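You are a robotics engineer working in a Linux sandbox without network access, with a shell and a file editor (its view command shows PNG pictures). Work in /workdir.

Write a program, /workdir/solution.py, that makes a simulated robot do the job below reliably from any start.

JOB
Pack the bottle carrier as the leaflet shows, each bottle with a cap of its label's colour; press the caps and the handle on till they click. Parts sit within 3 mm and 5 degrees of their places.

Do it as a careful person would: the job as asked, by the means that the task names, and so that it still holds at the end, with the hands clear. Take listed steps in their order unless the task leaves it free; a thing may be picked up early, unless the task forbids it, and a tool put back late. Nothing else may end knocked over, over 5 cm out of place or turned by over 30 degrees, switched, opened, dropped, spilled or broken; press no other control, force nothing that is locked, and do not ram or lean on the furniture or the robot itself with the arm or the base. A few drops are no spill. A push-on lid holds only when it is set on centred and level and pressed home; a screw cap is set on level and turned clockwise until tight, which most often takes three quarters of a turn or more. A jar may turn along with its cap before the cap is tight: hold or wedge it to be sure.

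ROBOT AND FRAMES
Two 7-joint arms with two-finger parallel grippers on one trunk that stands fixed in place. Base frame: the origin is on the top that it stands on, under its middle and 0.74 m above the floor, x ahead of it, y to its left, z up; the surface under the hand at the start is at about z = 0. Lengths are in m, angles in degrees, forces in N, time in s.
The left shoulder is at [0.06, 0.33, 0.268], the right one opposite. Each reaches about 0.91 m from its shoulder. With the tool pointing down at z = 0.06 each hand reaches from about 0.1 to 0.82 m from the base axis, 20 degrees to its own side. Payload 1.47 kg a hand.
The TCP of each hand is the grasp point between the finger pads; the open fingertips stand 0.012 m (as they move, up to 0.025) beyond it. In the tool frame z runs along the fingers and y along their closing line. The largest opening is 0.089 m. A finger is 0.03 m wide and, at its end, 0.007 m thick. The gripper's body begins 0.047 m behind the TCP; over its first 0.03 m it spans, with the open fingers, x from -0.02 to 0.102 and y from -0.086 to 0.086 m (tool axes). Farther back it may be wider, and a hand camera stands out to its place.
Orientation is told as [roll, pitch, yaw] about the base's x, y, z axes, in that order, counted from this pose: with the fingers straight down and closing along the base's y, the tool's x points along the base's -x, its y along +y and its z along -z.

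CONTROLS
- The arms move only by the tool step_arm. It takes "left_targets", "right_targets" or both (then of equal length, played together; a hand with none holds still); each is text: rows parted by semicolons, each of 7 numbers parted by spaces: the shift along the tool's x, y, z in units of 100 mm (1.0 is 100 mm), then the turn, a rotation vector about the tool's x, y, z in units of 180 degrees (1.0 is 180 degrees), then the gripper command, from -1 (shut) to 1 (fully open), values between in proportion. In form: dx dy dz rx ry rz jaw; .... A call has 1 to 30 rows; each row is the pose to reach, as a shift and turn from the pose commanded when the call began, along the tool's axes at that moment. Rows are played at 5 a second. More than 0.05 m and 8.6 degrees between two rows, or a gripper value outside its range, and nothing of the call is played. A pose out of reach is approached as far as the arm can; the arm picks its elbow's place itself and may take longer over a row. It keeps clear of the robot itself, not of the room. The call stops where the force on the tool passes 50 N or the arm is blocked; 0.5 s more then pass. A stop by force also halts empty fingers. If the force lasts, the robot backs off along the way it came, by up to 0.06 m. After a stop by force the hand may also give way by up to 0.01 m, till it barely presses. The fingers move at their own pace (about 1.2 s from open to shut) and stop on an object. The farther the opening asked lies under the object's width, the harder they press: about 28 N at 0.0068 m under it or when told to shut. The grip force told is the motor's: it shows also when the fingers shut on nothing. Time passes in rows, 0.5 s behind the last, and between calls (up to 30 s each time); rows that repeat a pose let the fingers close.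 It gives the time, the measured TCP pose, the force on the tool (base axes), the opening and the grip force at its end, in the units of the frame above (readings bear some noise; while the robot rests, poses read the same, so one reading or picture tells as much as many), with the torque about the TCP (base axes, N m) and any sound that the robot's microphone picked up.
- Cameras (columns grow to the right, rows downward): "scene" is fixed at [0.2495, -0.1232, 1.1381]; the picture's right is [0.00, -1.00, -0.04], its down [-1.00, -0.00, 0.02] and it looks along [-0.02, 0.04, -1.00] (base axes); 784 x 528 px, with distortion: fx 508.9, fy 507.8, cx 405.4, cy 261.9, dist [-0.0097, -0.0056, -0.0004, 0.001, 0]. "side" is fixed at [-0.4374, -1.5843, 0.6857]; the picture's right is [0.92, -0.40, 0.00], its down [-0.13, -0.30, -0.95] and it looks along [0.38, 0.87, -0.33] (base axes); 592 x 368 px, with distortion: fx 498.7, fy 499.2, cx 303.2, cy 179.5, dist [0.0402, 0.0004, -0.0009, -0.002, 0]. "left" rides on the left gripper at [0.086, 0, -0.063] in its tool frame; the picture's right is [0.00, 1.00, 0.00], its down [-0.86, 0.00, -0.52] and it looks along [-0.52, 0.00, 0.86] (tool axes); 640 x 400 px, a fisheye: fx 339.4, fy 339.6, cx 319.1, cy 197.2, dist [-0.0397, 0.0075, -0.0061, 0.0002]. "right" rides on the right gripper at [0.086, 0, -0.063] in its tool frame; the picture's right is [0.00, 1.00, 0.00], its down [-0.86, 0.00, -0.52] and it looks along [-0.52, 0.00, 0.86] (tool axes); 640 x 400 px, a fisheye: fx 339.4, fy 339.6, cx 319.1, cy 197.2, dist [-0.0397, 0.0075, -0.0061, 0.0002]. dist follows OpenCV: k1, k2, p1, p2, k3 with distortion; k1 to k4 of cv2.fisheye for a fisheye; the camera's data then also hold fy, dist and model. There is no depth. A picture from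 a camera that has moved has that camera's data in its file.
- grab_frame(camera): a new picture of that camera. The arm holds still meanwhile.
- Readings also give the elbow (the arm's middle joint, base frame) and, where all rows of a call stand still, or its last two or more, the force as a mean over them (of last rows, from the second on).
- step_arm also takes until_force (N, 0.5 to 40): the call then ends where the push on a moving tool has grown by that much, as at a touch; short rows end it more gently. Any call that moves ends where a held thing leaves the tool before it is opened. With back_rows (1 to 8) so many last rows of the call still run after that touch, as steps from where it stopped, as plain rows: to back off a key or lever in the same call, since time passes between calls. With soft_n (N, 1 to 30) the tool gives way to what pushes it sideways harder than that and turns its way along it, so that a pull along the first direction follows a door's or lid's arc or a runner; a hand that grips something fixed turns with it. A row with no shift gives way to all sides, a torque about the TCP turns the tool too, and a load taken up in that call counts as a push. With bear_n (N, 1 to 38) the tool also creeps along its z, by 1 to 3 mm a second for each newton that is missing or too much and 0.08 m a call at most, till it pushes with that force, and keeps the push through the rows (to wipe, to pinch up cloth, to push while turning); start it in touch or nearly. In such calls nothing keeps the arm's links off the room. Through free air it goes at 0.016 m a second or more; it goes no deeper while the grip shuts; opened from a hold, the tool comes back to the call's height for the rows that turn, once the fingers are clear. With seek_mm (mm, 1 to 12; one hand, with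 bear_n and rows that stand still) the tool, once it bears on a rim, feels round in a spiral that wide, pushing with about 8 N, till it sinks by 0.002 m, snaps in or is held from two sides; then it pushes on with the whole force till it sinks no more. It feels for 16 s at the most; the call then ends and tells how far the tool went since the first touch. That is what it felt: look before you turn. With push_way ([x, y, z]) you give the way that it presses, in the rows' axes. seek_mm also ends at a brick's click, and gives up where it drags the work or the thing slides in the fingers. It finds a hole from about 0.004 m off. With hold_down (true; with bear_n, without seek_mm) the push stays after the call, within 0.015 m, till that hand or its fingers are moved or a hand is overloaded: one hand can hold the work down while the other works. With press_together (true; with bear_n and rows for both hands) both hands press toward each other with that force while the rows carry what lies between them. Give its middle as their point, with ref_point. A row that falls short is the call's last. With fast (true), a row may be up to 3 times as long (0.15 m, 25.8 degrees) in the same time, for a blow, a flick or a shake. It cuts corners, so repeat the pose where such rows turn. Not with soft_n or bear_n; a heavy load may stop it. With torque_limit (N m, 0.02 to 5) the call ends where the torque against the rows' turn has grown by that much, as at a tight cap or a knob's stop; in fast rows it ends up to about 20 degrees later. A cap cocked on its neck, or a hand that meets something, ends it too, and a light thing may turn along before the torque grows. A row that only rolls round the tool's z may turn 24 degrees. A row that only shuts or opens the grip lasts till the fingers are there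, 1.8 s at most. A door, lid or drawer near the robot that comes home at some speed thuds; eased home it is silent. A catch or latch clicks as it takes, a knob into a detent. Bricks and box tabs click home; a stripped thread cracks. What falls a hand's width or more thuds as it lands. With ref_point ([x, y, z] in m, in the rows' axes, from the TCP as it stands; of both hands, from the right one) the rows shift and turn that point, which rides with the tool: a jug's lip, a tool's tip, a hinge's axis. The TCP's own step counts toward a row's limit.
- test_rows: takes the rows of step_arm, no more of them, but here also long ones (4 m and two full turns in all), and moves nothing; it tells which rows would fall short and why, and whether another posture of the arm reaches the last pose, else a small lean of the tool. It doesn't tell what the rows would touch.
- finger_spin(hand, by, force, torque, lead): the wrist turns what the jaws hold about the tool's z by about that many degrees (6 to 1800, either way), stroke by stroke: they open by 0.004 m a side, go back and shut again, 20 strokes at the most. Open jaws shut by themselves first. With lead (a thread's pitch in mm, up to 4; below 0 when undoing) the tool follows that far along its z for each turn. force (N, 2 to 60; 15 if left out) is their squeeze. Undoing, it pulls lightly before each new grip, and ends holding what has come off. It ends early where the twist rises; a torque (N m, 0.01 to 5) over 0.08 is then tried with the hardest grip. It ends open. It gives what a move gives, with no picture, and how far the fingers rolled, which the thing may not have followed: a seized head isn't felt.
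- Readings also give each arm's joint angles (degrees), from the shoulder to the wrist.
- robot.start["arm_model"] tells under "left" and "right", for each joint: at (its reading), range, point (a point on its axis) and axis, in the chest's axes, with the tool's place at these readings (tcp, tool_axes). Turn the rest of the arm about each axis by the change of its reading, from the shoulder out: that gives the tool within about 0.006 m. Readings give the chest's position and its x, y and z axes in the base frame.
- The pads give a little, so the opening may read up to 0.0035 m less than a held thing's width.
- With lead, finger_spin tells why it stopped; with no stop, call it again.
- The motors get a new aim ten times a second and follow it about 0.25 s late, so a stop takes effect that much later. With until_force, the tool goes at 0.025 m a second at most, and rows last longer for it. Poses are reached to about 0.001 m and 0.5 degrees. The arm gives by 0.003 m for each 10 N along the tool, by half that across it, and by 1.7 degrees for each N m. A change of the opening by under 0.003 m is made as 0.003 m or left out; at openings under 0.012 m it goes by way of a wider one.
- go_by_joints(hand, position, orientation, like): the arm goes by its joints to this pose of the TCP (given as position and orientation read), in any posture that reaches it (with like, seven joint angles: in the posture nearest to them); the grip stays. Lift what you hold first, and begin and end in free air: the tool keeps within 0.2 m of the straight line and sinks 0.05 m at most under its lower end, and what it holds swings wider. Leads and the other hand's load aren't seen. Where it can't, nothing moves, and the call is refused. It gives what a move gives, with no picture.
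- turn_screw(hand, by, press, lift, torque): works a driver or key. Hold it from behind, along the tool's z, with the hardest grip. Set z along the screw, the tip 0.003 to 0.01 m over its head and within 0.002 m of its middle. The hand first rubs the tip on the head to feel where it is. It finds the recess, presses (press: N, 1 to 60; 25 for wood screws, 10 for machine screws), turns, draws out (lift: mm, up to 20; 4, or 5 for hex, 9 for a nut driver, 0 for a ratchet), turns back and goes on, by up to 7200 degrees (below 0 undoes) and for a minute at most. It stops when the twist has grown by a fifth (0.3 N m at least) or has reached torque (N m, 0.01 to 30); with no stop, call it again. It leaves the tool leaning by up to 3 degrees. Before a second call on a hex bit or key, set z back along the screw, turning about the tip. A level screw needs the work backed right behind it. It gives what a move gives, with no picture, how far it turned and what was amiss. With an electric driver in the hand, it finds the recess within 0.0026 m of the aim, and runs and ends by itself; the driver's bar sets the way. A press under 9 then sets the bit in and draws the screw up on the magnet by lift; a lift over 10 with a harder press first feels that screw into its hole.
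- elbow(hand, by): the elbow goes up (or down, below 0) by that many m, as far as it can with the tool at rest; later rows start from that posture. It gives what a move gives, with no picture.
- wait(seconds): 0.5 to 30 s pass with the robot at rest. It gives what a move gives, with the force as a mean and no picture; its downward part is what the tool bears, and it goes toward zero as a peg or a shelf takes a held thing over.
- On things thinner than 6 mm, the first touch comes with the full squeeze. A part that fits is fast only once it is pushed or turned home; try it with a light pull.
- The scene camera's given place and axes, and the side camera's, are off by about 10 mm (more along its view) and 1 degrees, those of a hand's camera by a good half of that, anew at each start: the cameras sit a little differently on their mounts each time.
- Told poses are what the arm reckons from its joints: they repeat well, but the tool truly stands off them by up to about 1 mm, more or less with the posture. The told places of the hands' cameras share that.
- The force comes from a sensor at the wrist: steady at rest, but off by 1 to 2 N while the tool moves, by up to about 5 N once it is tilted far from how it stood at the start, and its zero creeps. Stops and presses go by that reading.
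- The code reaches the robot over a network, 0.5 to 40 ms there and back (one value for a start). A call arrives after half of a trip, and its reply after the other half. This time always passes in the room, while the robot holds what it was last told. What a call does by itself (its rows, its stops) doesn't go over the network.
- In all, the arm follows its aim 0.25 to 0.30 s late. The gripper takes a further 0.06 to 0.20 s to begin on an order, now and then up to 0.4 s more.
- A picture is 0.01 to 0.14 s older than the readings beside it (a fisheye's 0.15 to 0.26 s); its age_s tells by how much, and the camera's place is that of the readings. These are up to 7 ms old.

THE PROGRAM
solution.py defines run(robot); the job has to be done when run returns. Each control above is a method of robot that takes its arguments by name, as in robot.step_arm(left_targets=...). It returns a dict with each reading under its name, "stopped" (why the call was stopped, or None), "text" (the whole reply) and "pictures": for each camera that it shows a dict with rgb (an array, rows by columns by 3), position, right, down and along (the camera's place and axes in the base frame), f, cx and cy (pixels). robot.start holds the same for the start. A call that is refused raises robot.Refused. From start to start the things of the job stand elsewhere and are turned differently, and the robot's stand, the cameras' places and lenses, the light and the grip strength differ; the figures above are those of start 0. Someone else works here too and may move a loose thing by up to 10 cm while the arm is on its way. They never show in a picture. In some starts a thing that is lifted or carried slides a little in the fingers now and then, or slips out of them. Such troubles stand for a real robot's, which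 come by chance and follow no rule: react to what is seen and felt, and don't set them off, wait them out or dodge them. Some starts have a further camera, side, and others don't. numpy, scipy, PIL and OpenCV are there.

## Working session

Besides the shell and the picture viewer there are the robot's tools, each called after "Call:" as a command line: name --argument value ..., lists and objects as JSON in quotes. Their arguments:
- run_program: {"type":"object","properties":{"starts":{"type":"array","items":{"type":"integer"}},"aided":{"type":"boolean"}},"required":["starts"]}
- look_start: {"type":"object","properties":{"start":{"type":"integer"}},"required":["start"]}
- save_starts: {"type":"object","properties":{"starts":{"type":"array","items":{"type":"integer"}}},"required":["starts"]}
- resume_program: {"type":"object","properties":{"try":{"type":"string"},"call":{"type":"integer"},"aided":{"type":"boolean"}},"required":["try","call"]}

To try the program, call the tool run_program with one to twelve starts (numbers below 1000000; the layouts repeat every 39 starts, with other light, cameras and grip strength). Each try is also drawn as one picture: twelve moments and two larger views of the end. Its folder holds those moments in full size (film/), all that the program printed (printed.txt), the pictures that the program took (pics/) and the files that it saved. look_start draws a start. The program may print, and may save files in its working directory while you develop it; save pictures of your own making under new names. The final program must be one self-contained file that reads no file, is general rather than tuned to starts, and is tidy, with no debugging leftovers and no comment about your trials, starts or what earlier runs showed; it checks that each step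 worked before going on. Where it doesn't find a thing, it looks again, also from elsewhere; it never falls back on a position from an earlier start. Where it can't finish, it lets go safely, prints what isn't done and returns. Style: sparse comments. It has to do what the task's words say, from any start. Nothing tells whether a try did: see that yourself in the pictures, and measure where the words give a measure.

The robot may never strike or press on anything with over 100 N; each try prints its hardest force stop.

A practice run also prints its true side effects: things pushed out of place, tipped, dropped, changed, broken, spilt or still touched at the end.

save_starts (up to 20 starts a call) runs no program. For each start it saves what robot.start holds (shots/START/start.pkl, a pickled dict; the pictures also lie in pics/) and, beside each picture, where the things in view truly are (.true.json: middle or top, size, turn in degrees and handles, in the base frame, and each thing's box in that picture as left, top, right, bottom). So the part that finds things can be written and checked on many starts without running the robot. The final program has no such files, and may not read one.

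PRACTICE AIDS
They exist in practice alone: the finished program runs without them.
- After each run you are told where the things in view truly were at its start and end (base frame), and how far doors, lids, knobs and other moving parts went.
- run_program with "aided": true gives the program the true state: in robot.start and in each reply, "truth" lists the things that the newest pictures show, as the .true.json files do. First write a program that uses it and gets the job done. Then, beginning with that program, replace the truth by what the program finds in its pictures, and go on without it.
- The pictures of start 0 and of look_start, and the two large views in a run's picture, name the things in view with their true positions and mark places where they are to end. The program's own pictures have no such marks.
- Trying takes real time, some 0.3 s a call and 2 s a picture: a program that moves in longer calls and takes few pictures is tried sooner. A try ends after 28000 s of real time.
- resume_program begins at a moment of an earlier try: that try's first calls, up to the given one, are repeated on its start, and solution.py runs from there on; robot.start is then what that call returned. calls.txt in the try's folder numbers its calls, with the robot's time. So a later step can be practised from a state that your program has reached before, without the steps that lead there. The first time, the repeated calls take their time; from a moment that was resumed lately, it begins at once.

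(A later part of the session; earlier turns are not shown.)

```bash
cd /workdir; grep -vE "elbow|measure carrier|heard snap|peck" runs/062_start106/log.txt | cut -c1-140 | head -40
```

```text
[5 t180 p3] pack short divider
[10 t184 p4] !! short divider: the short divider left the fingers
[10 t184 p4] pack short divider
[11 t185 p4] grip 0 0.0 22.4
[11 t185 p4] !! The short divider fell
[15 t188 p5] see right +sho(328,-82)
[36 t214 p6] slot ('short', 0.0) True
[36 t214 p6] see left +rac(330,-94) -rac(328,-92)
[40 t224 p7] slot ('short', 0.0) False
[40 t224 p7] see left +rac(330,-94) +sho(335,-87) -rac(330,-94)
[40 t224 p7] go_over ===== short divider left sho(335,-87) direct [  0.49 -53.92   0.07 109.64  -0.  ]
[44 t235 p8] measure short divider [ 3.36  0.74  0.15 -0.02  0.    0.26]
[47 t239 p8] grip 0 0.0049 26.7
[52 t245 p9]    end -0.1
[56 t252 p10] go_to_seat [  0.38 -35.4    0.16  25.85  -0.2 ]
[59 t257 p10]    rim -1.0 at [-9.42  5.26 63.3 ] rot [-0.01  0.04 -0.01] F [-0.16  0.38  1.2 ] M [ 0.02  0.07 -0.01]
[62 t260 p10]    rim 1.0 at [ 8.12  5.32 63.65] rot [-0.01 -0.06 -0.01] F [ 0.51 -0.02  0.8 ] M [ 0.    0.09 -0.02]
[70 t266 p10]    level 0.0 at [-1.78 -0.48 54.91] rot [-0.01  0.2   0.29] F [ 1.2  0.1 -0. ] M [ 0.04  0.01 -0.02]
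[71 t270 p10]    down 1.2 at [-1.21 -0.28  5.04] rot [-0.01  0.2   0.39] F [ 0.43 -0.13  0.2 ] M [0.02 0.05 0.01]
[72 t271 p10] grip 0.013000000000000001 0.0128 0.1
[76 t276 p10] grip 0 0.0 22.6
[79 t285 p10]    height 3.4
[79 t285 p10] pack short divider
[83 t291 p11] go_over ===== short divider left sho(296,-70) direct [  0.48 -62.17   0.07 -61.13   0.  ]
[87 t301 p12] measure short divider [-1.75 -0.   -0.03  0.01 -0.   -0.06]
[90 t305 p12] grip 0 0.0049 26.1
[90 t305 p12] slot ('short', -0.04) False
[93 t311 p12]    heard thud, thud
[93 t311 p12] !! short divider: the left arm stopped in row 16 (left hand): the held thing left the tool; the commanded pose is now the meas
[93 t311 p12] pack short divider
[94 t312 p12] grip 0 0.0 23.2
[94 t312 p12] !! The short divider fell
[98 t315 p13] see left +sho^^(251,192) ~rcap^(161,215)14
[103 t340 p14] see left ~rcap(155,223)16
[105 t345 p14] go_over ===== short divider left sho^^(252,190) INDIRECT [  0.19 -38.59   0.02 -28.01   0.  ]
[111 t358 p14] grip 0 0.0603 27.5
[118 t375 p15] check_load 0.88 [ 33.89 -29.88  19.16  89.79   0.26   0.09] 0.0603
[122 t388 p15] grip 0.075 0.0751 0.0
[123 t390 p15] set_down sho^^(474,540) [ 0.45 21.39  0.22 38.84 -0.11]
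[131 t398 p16] go_over ===== short divider left sho^^(474,541) INDIRECT [  0.51  26.08   0.02  33.79 -30.  ]
```

```bash
cd /workdir; grep -vE "elbow|measure carrier|heard snap|\] pack |grip 0\.0" runs/062_start106/log.txt | cut -c1-135 | awk -F'[][ ]' '$2>=131' | head -95
```

```text
[131 t398 p16] go_over ===== short divider left sho^^(474,541) INDIRECT [  0.51  26.08   0.02  33.79 -30.  ]
[137 t411 p16] grip 0 0.06 27.0
[142 t420 p17] check_load 0.91 [ -18.79  -29.96   38.04   29.36 -110.42  110.77] 0.06
[143 t426 p17]    heard thud
[143 t426 p17] !! short divider: the left arm stopped in row 4 (left hand): the held thing left the tool; the commanded pose is now the
[144 t427 p17] grip 0 0.0 22.7
[144 t427 p17] !! The short divider fell
[149 t432 p18] see left +sho(531,563)
[153 t438 p19] go_over ===== short divider left sho(530,563) direct [  0.54  24.29   0.06 -49.56  -0.  ]
[157 t448 p20] measure short divider [-1.23  0.23  0.22  0.01  0.    0.12]
[160 t452 p20] grip 0 0.0049 26.8
[169 t462 p21]    end -0.0
[173 t469 p22] go_to_seat [  0.4  -41.62   0.16  32.7   -0.1 ]
[176 t474 p22]    rim -1.0 at [-9.23  6.23 63.33] rot [ 0.27  0.04 -0.09] F [ 0.25 -0.27  1.2 ] M [ 0.07  0.03 -0.01]
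[179 t478 p22]    rim 1.0 at [ 9.47  6.27 63.19] rot [ 0.17 -0.06  0.01] F [0.17 0.23 0.1 ] M [-0.05  0.    0.  ]
[184 t481 p22]    peck 6.0 at [ 0.37 -0.07 64.05] rot [0.07 3.64 0.01] F [-3.06  1.42  8.2 ] M [-0.   -0.11  0.02]
[187 t484 p22]    peck 6.0 at [-1.38 -0.54 63.91] rot [0.07 3.74 0.01] F [-2.26  1.45  6.2 ] M [-0.03 -0.09  0.02]
[190 t486 p22]    peck 6.0 at [-0.02  0.58 63.75] rot [0.17 3.64 0.01] F [-2.32  1.24  7.8 ] M [0.16 0.02 0.02]
[193 t488 p22]    peck 6.0 at [-0.57 -1.13 63.75] rot [0.07 3.64 0.01] F [-1.55  0.86  6.6 ] M [0.09 0.   0.02]
[198 t492 p22]    peck 6.0 at [-2.86  0.44 63.61] rot [0.07 3.74 0.01] F [-2.18  0.96  6.2 ] M [0.08 0.01 0.03]
[201 t494 p22]    peck 6.0 at [-5.59  0.31 60.45] rot [ 0.07  3.94 -0.09] F [ 0.62 -0.1   0.7 ] M [0.03 0.09 0.  ]
[203 t496 p22]    peck 6.5 at [-4.02 -0.25 64.16] rot [ 0.07  4.44 -0.09] F [0.11 0.62 5.6 ] M [ 0.01  0.4  -0.04]
[206 t498 p22]    peck 6.5 at [-3.61  0.25 63.09] rot [-0.01  4.24 -0.58] F [ 0.76 -0.29  4.8 ] M [ 0.07  0.31 -0.02]
[209 t500 p22]    peck 6.5 at [-3.45 -0.49 62.72] rot [0.14 4.34 0.81] F [-0.03  0.8   4.2 ] M [ 0.1   0.25 -0.08]
[212 t502 p22]    peck 6.5 at [-5.13 -0.32 62.52] rot [0.05 4.34 0.41] F [-0.29  0.56  3.6 ] M [ 0.02  0.28 -0.03]
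[218 t506 p23]    peck 6.5 at [-2.67 -0.07 61.58] rot [0.06 4.24 0.13] F [-0.33  0.75  3.  ] M [-0.01  0.22 -0.05]
[221 t509 p23]    peck 6.5 at [-2.57  0.63 61.69] rot [ 0.08  4.24 -0.37] F [-0.19  0.57  3.3 ] M [ 0.01  0.21 -0.01]
[224 t511 p23]    peck 6.5 at [-2.67 -0.78 61.31] rot [0.05 4.04 0.63] F [-0.05  0.29  2.9 ] M [ 0.03  0.08 -0.03]
[227 t513 p23]    peck 6.5 at [-3.74 -0.35 61.38] rot [0.06 4.24 0.13] F [-0.61 -0.    2.1 ] M [ 0.06  0.1  -0.03]
[233 t517 p24]    peck 6.5 at [-2.38 -0.18 60.65] rot [ 0.08  4.14 -0.31] F [ 0.94 -0.16  0.8 ] M [0.02 0.06 0.01]
[234 t518 p24]    level 0.0 at [-1.34 -0.42 59.05] rot [-0.13  0.54 -0.32] F [1.69 1.47 4.5 ] M [ 0.06  0.29 -0.11]
[234 t518 p24] !! short divider: the short divider turned in the fingers
[235 t519 p24] grip 0 0.0052 26.1
[244 t528 p25]    end -2.2
[248 t541 p25] set_down sho(498,524) [ 0.51 24.2   0.26  5.8  -0.2 ]
[252 t544 p26] go_over ===== short divider left sho(499,524) direct [ 0.51 24.18  0.06  5.89 -0.  ]
[256 t553 p27] measure short divider [ 2.61  0.28 -0.01 -0.01  0.    0.16]
[259 t557 p27] grip 0 0.0049 26.2
[268 t567 p28]    end 0.2
[272 t574 p29] go_to_seat [  0.4  -41.55   0.16  32.94  -0.2 ]
[275 t580 p29]    rim -1.0 at [-9.7   5.85 62.99] rot [-0.04  0.14  0.18] F [-0.14  0.28  1.1 ] M [-0.02 -0.03 -0.  ]
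[278 t583 p29]    rim 1.0 at [ 9.02  6.11 63.11] rot [-0.04  0.04  0.18] F [-0.3  -0.05  0.6 ] M [ 0.02 -0.05  0.01]
[284 t587 p29]    peck 6.0 at [-0.69 -0.94 64.15] rot [-0.04  4.03  0.19] F [-2.97  1.56  8.  ] M [ 0.07 -0.06  0.02]
[287 t590 p29]    peck 6.0 at [-2.36 -0.17 59.44] rot [-0.04  4.33  0.09] F [ 0.14 -0.28  0.1 ] M [ 0.04  0.02 -0.  ]
[289 t591 p29]    peck 6.5 at [-0.84  0.19 60.73] rot [-0.04  4.33  0.09] F [-0.13  0.18 -0.2 ] M [0.01 0.05 0.  ]
[290 t592 p29]    level 0.0 at [-0.75 -0.31 54.71] rot [-0.34 -0.17  0.08] F [ 0.05  0.31 -0.9 ] M [-0.05 -0.06 -0.  ]
[291 t594 p29]    down 1.2 at [-1.11  0.15 30.06] rot [-0.24 -0.17  0.08] F [-0.08 -0.12  1.  ] M [ 0.02 -0.03  0.01]
[292 t597 p29]    wig 1.2 at [-0.99  0.06 30.09] rot [-0.14  0.13 -0.02] F [0.08 0.11 1.3 ] M [-0.   -0.04  0.02]
[293 t598 p29]    down 1.8 at [-0.89  0.07 30.09] rot [-0.14  0.13 -0.02] F [0.2  0.03 1.1 ] M [0.03 0.03 0.02]
[294 t601 p29]    wig 1.8 at [-1.33 -0.42 29.94] rot [-0.24  0.03 -0.02] F [ 0.71 -0.7   0.5 ] M [ 0.   -0.07  0.02]
[295 t602 p29]    down 2.5 at [-1.24 -0.28 29.99] rot [-0.14  0.13 -0.02] F [0.2  0.03 0.6 ] M [0.03 0.02 0.01]
[296 t605 p29]    wig 2.5 at [-1.16 -0.9  29.94] rot [-0.24  0.03 -0.02] F [ 0.82 -0.08  1.3 ] M [-0.1  -0.08  0.03]
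[297 t606 p29]    down 2.5 at [-1.38 -0.71 29.89] rot [-0.14  0.13 -0.02] F [0.3  0.04 0.9 ] M [-0.04 -0.01  0.01]
[298 t609 p29]    wig 2.5 at [-1.32 -0.41 29.94] rot [-0.14  0.03 -0.02] F [ 0.64 -0.21  1.1 ] M [-0.02 -0.    0.02]
[298 t609 p29] !! short divider: the short divider sticks
[299 t609 p29] grip 0 0.0049 26.6
[304 t615 p30]    end -0.1
[308 t623 p31] go_to_seat [  0.4  -41.64   0.16  33.21  -0.11]
[311 t628 p31]    rim -1.0 at [-9.07  5.8  64.1 ] rot [-0.14  0.23 -0.06] F [0.34 0.45 1.1 ] M [-0.03  0.09 -0.01]
[314 t631 p31]    rim 1.0 at [ 9.17  5.53 64.2 ] rot [-0.14  0.13 -0.06] F [ 0.06 -0.4   0.7 ] M [ 0.05 -0.02  0.01]
[319 t635 p31]    peck 6.0 at [ 0.37 -0.28 63.99] rot [-0.13  3.7  -0.06] F [-1.62  1.36  8.1 ] M [ 0.02 -0.01  0.02]
[322 t637 p31]    peck 6.0 at [-2.19 -0.3  60.29] rot [-0.13  4.   -0.05] F [ 0.  -0.   0.1] M [-0.01 -0.   -0.01]
[324 t639 p31]    peck 6.5 at [-0.57  0.03 60.55] rot [-0.13  4.1  -0.05] F [ 0.4   0.67 -0.4 ] M [ 0.   -0.    0.01]
[325 t639 p31]    level 0.0 at [-1.17 -0.39 55.51] rot [-0.14  0.2   0.04] F [ 0.51 -0.02 -0.8 ] M [-0.01 -0.04 -0.01]
[326 t642 p31]    down 1.2 at [-1.11 -0.91 29.78] rot [-0.14  0.3   0.04] F [0.05 0.31 0.5 ] M [-0.02  0.02  0.01]
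[327 t645 p31]    wig 1.2 at [-0.78 -0.76 29.75] rot [-0.04 -0.   -0.06] F [ 0.24 -0.27  1.2 ] M [ 0.03 -0.01  0.02]
[328 t646 p31]    down 1.8 at [-0.8  -0.55 29.75] rot [ 0.06 -0.   -0.06] F [0.3  0.04 0.9 ] M [0.02 0.04 0.01]
[329 t649 p31]    wig 1.8 at [-0.57 -0.83 29.75] rot [-0.04 -0.   -0.06] F [0.1  0.01 1.1 ] M [-0.05 -0.04  0.02]
[330 t650 p31]    down 2.5 at [-0.59 -0.62 29.65] rot [ 0.06 -0.   -0.06] F [-0.21  0.07  0.5 ] M [-0.   -0.04  0.02]
[331 t652 p31]    wig 2.5 at [-0.66 -0.86 29.71] rot [-0.04 -0.1  -0.06] F [0.81 0.02 0.8 ] M [-0.13 -0.08  0.02]
[332 t653 p31]    down 2.5 at [-1.21 -0.62 29.65] rot [-0.04 -0.   -0.06] F [ 0.33 -0.15  1.2 ] M [ 0.   -0.03 -0.  ]
[333 t656 p31]    wig 2.5 at [-0.86 -0.89 29.61] rot [-0.04 -0.1  -0.06] F [ 1.16 -0.33  1.3 ] M [-0.05  0.01  0.  ]
[333 t656 p31] !! short divider: the short divider sticks
[334 t657 p31] grip 0 0.0049 26.3
[339 t662 p32]    end -0.4
[343 t669 p33] go_to_seat [  0.4  -41.7    0.16  33.15  -0.04]
[346 t674 p33]    rim -1.0 at [-9.14  5.95 63.67] rot [ 0.04  0.09 -0.07] F [0.34 0.45 1.2 ] M [-0.01  0.1   0.  ]
[349 t677 p33]    rim 1.0 at [ 9.44  6.12 63.87] rot [ 0.04 -0.01 -0.07] F [0.4  0.06 0.3 ] M [-0.02  0.03  0.  ]
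[353 t680 p33]    peck 6.0 at [ 0.38 -0.48 63.8 ] rot [-0.06  3.93  0.03] F [-2.87  0.97  8.1 ] M [ 0.11 -0.05  0.03]
[358 t684 p33]    peck 6.0 at [-1.2  -0.81 64.07] rot [-0.06  4.03  0.03] F [-3.03  1.96  7.8 ] M [ 0.05 -0.06  0.04]
[361 t686 p33]    peck 6.0 at [-0.82  0.17 63.87] rot [0.04 4.03 0.03] F [-2.62  1.31  8.1 ] M [ 0.1  -0.    0.04]
[365 t689 p33]    peck 6.0 at [-0.72 -1.4  63.81] rot [-0.15  3.93 -0.07] F [-1.7   0.55  6.5 ] M [0.11 0.03 0.01]
[368 t692 p33]    peck 6.0 at [-4.05  0.48 59.8 ] rot [-0.05  4.23 -0.07] F [ 0.13 -0.18  0.3 ] M [ 0.02  0.01 -0.01]
[370 t693 p33]    peck 6.5 at [-1.57 -1.31 64.07] rot [-0.17  4.63  0.44] F [1.14 0.47 5.9 ] M [-0.02  0.35 -0.01]
[373 t695 p33]    peck 6.5 at [-2.24  0.3  63.57] rot [-0.04  4.63 -0.37] F [0.3  0.04 4.7 ] M [ 0.06  0.3  -0.03]
[376 t698 p33]    peck 6.5 at [-1.99 -1.23 63.17] rot [0.02 4.63 0.63] F [-0.3   0.66  4.4 ] M [ 0.03  0.32 -0.05]
[379 t700 p33]    peck 6.5 at [-3.61 -0.59 63.07] rot [0.04 4.63 0.13] F [-0.24  0.26  4.5 ] M [ 0.07  0.28 -0.03]
[385 t704 p34]    peck 6.5 at [-1.33 -0.41 62.2 ] rot [0.04 4.43 0.14] F [0.51 0.68 2.8 ] M [-0.06  0.22  0.  ]
[388 t706 p34]    peck 6.5 at [-1.45  0.35 62.2 ] rot [ 0.06  4.43 -0.36] F [0.66 0.3  2.5 ] M [-0.1   0.23  0.01]
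[391 t708 p34]    peck 6.5 at [-1.45 -1.62 61.9 ] rot [0.02 4.43 0.64] F [0.24 0.44 2.5 ] M [ 0.01  0.26 -0.02]
[394 t711 p34]    peck 6.5 at [-1.93 -0.52 61.26] rot [0.04 4.33 0.14] F [-0.17  0.48  1.6 ] M [-0.03  0.1  -0.01]
[395 t711 p34]    level 0.0 at [-1.06 -0.79 59.03] rot [-0.26  0.23  0.03] F [2.87 1.13 4.4 ] M [ 0.19  0.3  -0.05]
[395 t711 p34] !! short divider: the short divider turned in the fingers
[396 t712 p34] grip 0 0.0052 26.7
[405 t721 p35]    end -2.3
```

```bash
cd /workdir; ls; ls src; wc -l src/*.py; ls runs | tail -5
```

```text
__pycache__
ba0.py
build.sh
cam.py
chk.py
dev.py
e.py
ed.py
ex1.py
ex2.py
ex3.py
ex4.py
ex5.py
ex6.py
ex7.py
ex8.py
ex9.py
exb2.py
exbase.py
final_a.py
han.pkl
lay.pkl
lay_old.pkl
leaf.pkl
leaf_left.pkl
leaf_scene.pkl
lg.sh
lg2.sh
m13.npy
m13.pkl
mc.out
mc.py
mf.out
mf.py
mf2.out
mock.out
mock.py
mont.py
o1.txt
o2.txt
pics
rect.py
runs
sh.py
shots
slides.py
solution.py
src
src_031
src_044
src_046
src_048
src_053
src_060
start0
t1.pkl
t1.py
t10.py
t11.py
t12.py
t13.py
t14.py
t15.py
t16.py
t17.py
t18.py
t19.py
t2.py
t20.py
t21.py
t22.py
t23.py
t24.py
t25.py
t26.py
t27.py
t28.py
t29.py
t3.py
t30.py
t31.py
t32.py
t33.py
t34.py
t35.py
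t36.py
t37.py
t38.py
t39.py
t4.py
t40.py
t41.py
t42.py
t43.py
t44.py
t45.py
t46.py
t47.py
t48.py
t49.py
t5.py
t50.py
t51.py
t52.py
t53.py
t54.py
t55.py
t56.py
t57.py
t58.py
t59.py
t6.py
t60.py
t61.py
t62.py
t63.py
t64.py
t65.py
t66.py
t67.py
t68.py
t69.py
t7.py
t70.py
t71.py
t72.py
t73.py
t74.py
t75.py
t76.py
t77.py
t78.py
t79.py
t8.py
t9.py
v
a_geom.py
b_vision.py
c_shapes.py
d_fit.py
e_find.py
f_reach.py
g_arm.py
h_world.py
i_survey.py
j_hands.py
k_job.py
z_dev.py
   232 src/a_geom.py
   125 src/b_vision.py
   182 src/c_shapes.py
   142 src/d_fit.py
   181 src/e_find.py
   193 src/f_reach.py
   245 src/g_arm.py
   180 src/h_world.py
   173 src/i_survey.py
   288 src/j_hands.py
   337 src/k_job.py
   124 src/z_dev.py
  2402 total
060_start109
060_start98
060_start99
061_start98
062_start106
```

```bash
cd /workdir; cat src/k_job.py
```

```text
# ---------------------------------------------------------------- the job

ENTRY = {"long": RIM - FLOOR, "short": RIM - FLOOR, "bottle": RIM - FLOOR, "cap": 0.125 - CAP_SEAT,
         "handle": PEG - HANDLE_SEAT}  # how far above its seat a part first meets the carrier
NEAR_TRIES = 0.001 * np.array([(-1.2, 0), (-2.2, 0), (-1.7, 0.8), (-1.7, -0.8), (-4, 0), (-6, 0), (-8.5, 0)])
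FAR_TRIES = 0.001 * np.array([(1.3, 0)] + 4 * [(0, 1), (0, -1), (-1, 0), (2.5, 0)])  # a step along, a place across
SPIRAL = np.r_[[0 * EZ], 0.001 * circle(4), 0.002 * circle(8)]


def steps_for(order):
    """Each part with its seat in the carrier's frame, in the leaflet's order."""
    cells = [(colour, shift(CELL_X * (i - 1), y, FLOOR)) for i, colour in enumerate(order) for y in both(CELL_Y)]
    return ([Thing("long", T=shift(z=FLOOR))] + [Thing("short", T=planar(x, 0, 90, FLOOR)) for x in both(CELL_Y)]
            + [Thing("bottle", colour, T) for colour, T in cells]
            + [Thing("cap", colour, T @ shift(z=CAP_SEAT)) for colour, T in cells]
            + [Thing("handle", T=shift(z=HANDLE_SEAT))])


class Stuck(Exception):
    """The job cannot go on."""


class Job(Hands):
    unsure = None  # the arm that has yet to press the last part home
    fallen = None  # a part that has yet to be found again, where it left the fingers

    def lookouts(self, arm, room, T):
        """Poses near T from which the hand's camera has the carrier in view past the load, the best first."""
        carrier, ahead = self.world.one("carrier"), np.cross(EZ, T[:3, 1])

        def worth(P):
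            shot = arm.preview(P)
            others = self.world.around(shot, arm.load, carrier)
            seen = min(sight_of(shot, carrier, others)[0], len(outline_of(shot, carrier, others)[0]) / 400, 0.6)
            clear = np.isfinite(room.strain(P)) and room.free([P], arm.gap, arm.load) > 0.015
            if arm.load.kind in HALF:
                behind = 9 * end_line(shot, arm.load, np.linspace(-0.012, 0.012, 9))
                seen -= 0.25 * in_the_way(shot, self.world.around(shot)[1:], behind).any()
            return seen * clear - apart(P, T)[0]

        aside = {"handle": both(0.075), "long": both(0.075), "short": (0, *both(0.1)), "bottle": (0, *both(0.06)), "cap": [0]}
        offsets = itertools.product((0, *both(0.04), *both(0.08), *both(0.12)), aside[arm.load.kind], (0, 0.04))
        return sorted((shift(*(x * ahead + y * T[:3, 1] + z * EZ)) @ T for x, y, z in offsets), key=worth, reverse=True)

    def measure_carrier(self, arm, shot, degrees):
        carrier = self.world.one("carrier")
        C = measure(shot, carrier, self.world.around(shot, arm.load, carrier), 0.0012, degrees)
        carrier.place.T = planar(*C[:2, 3], yaw_of(C))
        return C

    def go_to_seat(self, arm, step):
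        """Brings the part close over its seat; gives the seat as the hand's camera measures it there."""
        world, kind = self.world, step.kind
        for rank in range(5):
            carrier = self.need("carrier")[0]
            room, before = world.room(arm.hand), carrier.T
            for _, way in itertools.islice(self.ways_to_seat(room, kind, before @ step.T, inv(arm.load.T)), 6):
                if path := self.plan(arm, room, self.lookouts(arm, room, way[0])[rank], way):
                    break
            else:
                raise Trouble(f"the {step} cannot be brought to its seat")
            arm.travel(path, room)
            local = min(copies(kind, step.T), key=lambda F: apart(before @ F, way[1] @ arm.load.T)[1])
            shot = arm.look()
            self.check_load(arm, shot)
            if not world.follow(shot, carrier, arm.load):
                world.forget(carrier)
            elif apart(carrier.T, before)[0] < 0.012:
                break
        else:
            raise Trouble("the carrier was not found where it was looked for")
        over = shift(z=ENTRY[kind] + (0.014 if kind in ("bottle", "handle") else 0.022)) @ carrier.T @ local @ inv(arm.load.T)
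        corks = [self.cork_in(arm, shot, carrier.T, local)] if kind == "cap" else []
        arm.move(pose((*over[:2, 3], arm.aim[2, 3]), over[:3, :3]))
        arm.way = way
        arm.lower(over)
        shot = arm.look()
        self.check_load(arm, shot)
        C = self.measure_carrier(arm, shot, 0.4)
        if kind == "cap":
            local = next((F for F in [self.cork_in(arm, shot, C, local), *corks] if F is not None), None)
            if local is None:
                raise Trouble(f"the top of the {step.colour} bottle is not to be seen")
        return C @ local

    @staticmethod
    def cork_in(arm, shot, C, local):
        """A cap's seat in the frame of the carrier at C, as the cork of its bottle shows it; None if it does not."""
        bottle = Thing("bottle", T=C @ local @ shift(z=-CAP_SEAT), parts=shape("bottle")[-1:])
        try:
            return inv(C) @ measure(shot, bottle, [fingers_in(shot), arm.load], 0.0015, 0) @ shift(z=CAP_SEAT)
        except Trouble:
            return None

    def height(self, arm, seat, point=(0, 0, 0)):
        """How far a point of the load is above the level of its seat."""
        return apply(inv(seat) @ arm.pose @ arm.load.T, point)[2]

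    def aim_load(self, arm, L, point):
        """Brings the load to the pose L, till that point of it is as near sideways as the arm gets."""
        T = L @ inv(arm.load.T)
        for _ in range(3):
            arm.line(T)
            miss = apply(inv(L) @ arm.pose @ arm.load.T, point) - point
            if abs(miss[1]) < 0.0003:
                break
            T = shift(*L[:3, 1] * -miss[1]) @ T

    def gauge_on_rim(self, arm, seat):
        """Rests each end of a divider on the rim beside its groove, which shows how it hangs in the fingers.

        Tells whether it hung level enough for that to be sure."""
        kind, lows = arm.load.kind, []
        rim, held, span = seat @ shift(0, 0.02 if kind == "long" else 0.006, ENTRY[kind]), inv(arm.load.T), HALF[kind] - 0.009
        up = self.height(arm, rim)
        arm.line(rim @ shift(z=up) @ held)
        for end in (-1, 1):
            arm.line(rim @ shift(end * 0.009, 0, up) @ held)
            free = arm.wrench  # dev
            if not arm.land(rim @ shift(end * 0.009, 0, -0.014) @ held, 2, 0.002, (rim @ held)[2, 3] + 0.001):
                raise Trouble(f"the {arm.load} did not meet the rim")
            self.note("rim", end * 0.001, arm, seat, end * span * EX, free)  # dev
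            lows.append(self.height(arm, rim, end * span * EX))
            up = self.height(arm, rim) + 0.007
            arm.line(rim @ shift(end * 0.009, 0, up) @ held)
        arm.line(rim @ shift(z=up) @ held)
        pads = pads_on(arm.load)
        slope = (lows[1] - lows[0]) / (2 * span)
        sunk = np.mean(lows) + slope * pads[0, 3]
        arm.load.place.T = arm.load.T @ pads @ shift(z=-sunk) @ turn(EY, np.degrees(slope)) @ inv(pads)
        arm.load.place.T = by_end(arm.load, arm.sighting)
        return abs(slope) < 0.016

    def slot_in(self, arm, seat):
        """Sets one corner of a divider in its groove, then the other, and lowers it."""
        if not any(self.gauge_on_rim(arm, seat) for _ in range(3)):
            raise Trouble(f"the {arm.load} does not hang level")
        kind, held = arm.load.kind, inv(arm.load.T)
        near, rim = HALF[kind] * EX, ENTRY[kind]
        tilt = np.degrees(0.0035 / HALF[kind])

        def corner_at(x, y, z, pitch, yaw=0.0):
            return seat @ shift(HALF[kind] + x, y, rim + z) @ turn(EZ, yaw) @ turn(EY, pitch) @ shift(-HALF[kind])

        def sinks(depth):
            free = arm.wrench
            arm.line(shift(z=-depth) @ arm.aim)
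            self.note("peck", depth, arm, seat, near * (1 if depth < 0.0062 else -1), free)  # dev
            met = (arm.wrench - free)[2] > 1.8 or (arm.wrench - free)[3:] @ seat[:3, 1] > 0.16
            if met:
                arm.line(shift(z=depth) @ arm.aim)
            return not met

        for x, centre in NEAR_TRIES:
            self.aim_load(arm, corner_at(x, centre, 0.002, tilt), near)
            if sinks(0.006):
                break
        else:
            raise Trouble(f"the {arm.load} did not find its groove")
        y = apply(inv(seat) @ arm.pose @ arm.load.T, near)[1]
        held = shift(y=(arm.aim - arm.pose)[:3, 3] @ seat[:3, 1]) @ held  # the arm stands a little off its aim
        for misses, (ahead, side) in enumerate(FAR_TRIES + (0, centre)):
            x += ahead
            if misses and ahead > 0:  # the corner may push the carrier round
                arm.line(corner_at(x, y, -0.004, tilt) @ held)
                before = self.world.one("carrier").T
                self.measure_carrier(arm, arm.look(), 1.5)
                seat = self.world.one("carrier").T @ inv(before) @ seat
                x, y, _ = apply(inv(seat) @ arm.aim @ inv(held), near) - near
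            yaw = np.degrees((y - side) / 2 / HALF[kind])
            arm.line(corner_at(x, y, -0.004, tilt, yaw) @ held)
            if sinks(0.0065):
                break
        else:
            raise Trouble(f"the {arm.load} did not find its second groove")
        free = arm.wrench
        arm.line(corner_at(x - 0.0004, y, -0.009, 0, yaw) @ held)
        self.note("level", 0, arm, seat, -near, free)  # dev
        if misses and (arm.wrench - free)[3:] @ seat[:3, 1] > 0.17:
            raise Trouble(f"the {arm.load} turned in the fingers")
        low = corner_at(x - 0.0004, y, LET_GO[kind] - rim, 0, yaw) @ held
        for wide in (0.0012, 0.0018, 0.0025, 0.0025):
            touched = arm.feel(low, 4, 0.003)
            self.note("down", wide, arm, seat, 0 * EX)  # dev
            if not touched or arm.pose[2, 3] < low[2, 3] + 0.004:
                return
            here = pose((*low[:2, 3], arm.pose[2, 3]), low[:3, :3])
            arm.play([shift(*wide * d - 0.004 * EZ) @ here for d in circle(10)] + [here])
            self.note("wig", wide, arm, seat, 0 * EX)  # dev
        raise Trouble(f"the {arm.load} sticks")

    def push_in(self, arm, seat, tries):
        """Feels for the opening, and lowers the part till it rests within reach of its seat."""
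        kind, held = arm.load.kind, inv(arm.load.T)
        arm.line(shift(z=ENTRY[kind] + 0.003) @ seat @ held)
        miss = (arm.pose @ arm.load.T - seat)[:3, 3] * (1, 1, 0)
        for offset in SPIRAL[:tries]:
            here = shift(*offset - miss) @ seat
            arm.line(shift(z=ENTRY[kind] + 0.003) @ here @ held)
            free = arm.wrench  # dev
            if not arm.feel(shift(z=ENTRY[kind] - 0.007) @ here @ held, 3.5, 0.0015):
                arm.feel(shift(z=-0.003) @ here @ held, 5, 0.004)
            self.note("push", offset[0], arm, seat, 0 * EX, free)  # dev
            if self.height(arm, seat) < min(ENTRY[kind] / 2, 0.012):
                return
            arm.line(pose((*arm.aim[:2, 3], (shift(z=ENTRY[kind] + 0.003) @ here @ held)[2, 3]), arm.aim[:3, :3]))
        raise Trouble(f"the {arm.load} did not go in")

    def press(self, arm, point, force):
        """Presses on a point of the carrier's frame with the fingertips; gives how far above it they stopped."""
        world = self.world
        at, room = apply(world.one("carrier").T, point), world.room(arm.hand)
        arm.opening, ways = 0.0, []
        for yaw, pitch in itertools.product(range(0, 360, 15), (0, -15, 15, 30)):
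            T = planar(*at[:2], yaw, at[2] + 0.006) @ FLIP @ turn(EY, pitch) @ shift(-0.013 * np.sign(-pitch), 0, -tip(0))
            ways.append(way_down(T, OVER - at[2] + 0.01))
        turns = [abs(bearing(arm.hand, way[0])[3] - arm.bearing[3]) / 200 for way in ways]
        for _, way in itertools.islice(room.visits(ways, 0.0, turns), 20):
            if path := self.plan(arm, room, way[0], way[1:]):
                break
        else:
            raise Trouble("the fingertips cannot get there")
        arm.travel(path, room)
        arm.grip(0)
        arm.way = way
        arm.feel(way[1], force, 0.01) or arm.feel(shift(z=-0.012 - 0.0007 * force) @ way[1], force, 0.0015)
        height = arm.pose[2, 3] - way[1][2, 3] + 0.006
        arm.back_out()
        return height

    def press_home(self, arm, step):
        """Presses on a part in its seat till it is home, as its height or its click tells."""
        kind, snaps = step.kind, arm.snaps
        top = apply(step.T, ({"long": 0.012, "short": 0.025}.get(kind, 0), 0, HEIGHT[kind]))
        least, most = (-0.001, 0.0032) if kind == "cap" else (-0.006, 0.005)
        for force in (38, 40, 40) if kind in ("cap", "handle") else (8, 15, 25):
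            height = self.press(arm, top, force)
            self.note("height", height, arm)  # dev
            if arm.snaps > snaps or least < height < most:
                return True
            if height < 0:
                return False
        raise Stuck(f"the {step} stays {1000 * height:.0f} mm too high")

    def pack(self, step, attempt):
        kind = step.kind
        arm = next((arm for arm in self.arms.values() if arm.load), None) or self.fetch(step)
        seat = self.go_to_seat(arm, step)
        snaps = arm.snaps
        if kind in HALF:
            self.slot_in(arm, seat)
        else:
            self.push_in(arm, seat, 13 if attempt else 5)
        if kind in ("cap", "handle") and arm.snaps == snaps:
            arm.feel(shift(z=-0.014) @ arm.aim, 17, 0.001)
        self.check_grip(arm)
        self.unsure = None if kind == "bottle" or (kind == "cap" and arm.snaps > snaps) else arm
        self.world.packed.append(step)
        self.let_go(arm)

    def recover(self, step):
        """After a mishap: backs the hands out, and notes a part that has left the fingers."""
        for arm in self.arms.values():
            if arm.load:
                arm.grip(0)
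            if arm.load and not arm.holds(arm.load.width):
                self.fallen, arm.load = arm.load.at(arm.pose @ arm.load.T), None
                print(f"The {self.fallen} fell")
                seats = [carrier.T @ step.T for carrier in self.world.all("carrier") if str(self.fallen) == str(step)]
                if any(np.linalg.norm((self.fallen.T - seat)[:2, 3]) < 0.012 for seat in seats):
                    self.world.packed.append(step)
                    self.unsure = arm
                else:
                    self.world.leave(self.fallen)
            arm.back_out()

    def try_step(self, step, attempt):
        """Carries a step on from wherever it stands."""
        world = self.world
        if attempt:
            self.recover(step)
        for arm in self.arms.values():
            if arm.load and (arm.load.was or str(arm.load) != str(step) or attempt % 3 == 0):
                arm.failures += 1.5
                self.set_down(arm)
        if step not in world.packed:
            if self.fallen:
                part, self.fallen = self.fallen, None
                self.view(part.T[:3, 3] * (1, 1, 0), 0.4)
                self.search(part.kind, part.colour, world.due[part.kind, part.colour])
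            self.pack(step, attempt)
        if self.unsure and not self.press_home(self.unsure, step):
            world.packed.remove(step)
            world.leave(step)
            self.fallen = step.at(world.one("carrier").T @ step.T)
            raise Trouble("it is not in its seat")
        self.unsure = self.fallen = None

    def persist(self, name, action):
        """Repeats an action, which is told the number of the attempt, till it goes through."""
        for attempt in range(9):
            try:
                return action(attempt)
            except Trouble as trouble:
                print(f"{name}: {trouble}")
                if isinstance(trouble, Blocked):
                    self.world.note_bump(trouble)
        raise Stuck(f"the {name} failed too often")

    def stand_clear(self):
        """Sets down whatever is still held, failing a free spot right where it is, and takes both arms aside."""
        for action, arm in itertools.product((Arm.back_out, self.set_down, self.lay_down, self.park), self.arms.values()):
            try:
                if arm.load or action in (Arm.back_out, self.park):
                    action(arm)
            except Trouble as trouble:
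                print(trouble)

    def work(self):
        steps = steps_for(COLOURS)
        try:
            self.persist("look round", lambda _: self.prepare())
            steps = steps_for(self.order)
            del steps[:len(self.world.packed)]  # dev
            while steps:
                self.persist(steps[0], functools.partial(self.try_step, steps[0]))
                steps.pop(0)
        except Exception as reason:  # whatever ends the job, the hands still have to let go safely
            print(f"Stopped: {reason}")
        self.stand_clear()
        print("Not done: " + ", ".join(map(str, steps)) if steps else "The carrier is packed.")


def run(robot):
    Job(robot).work()
```

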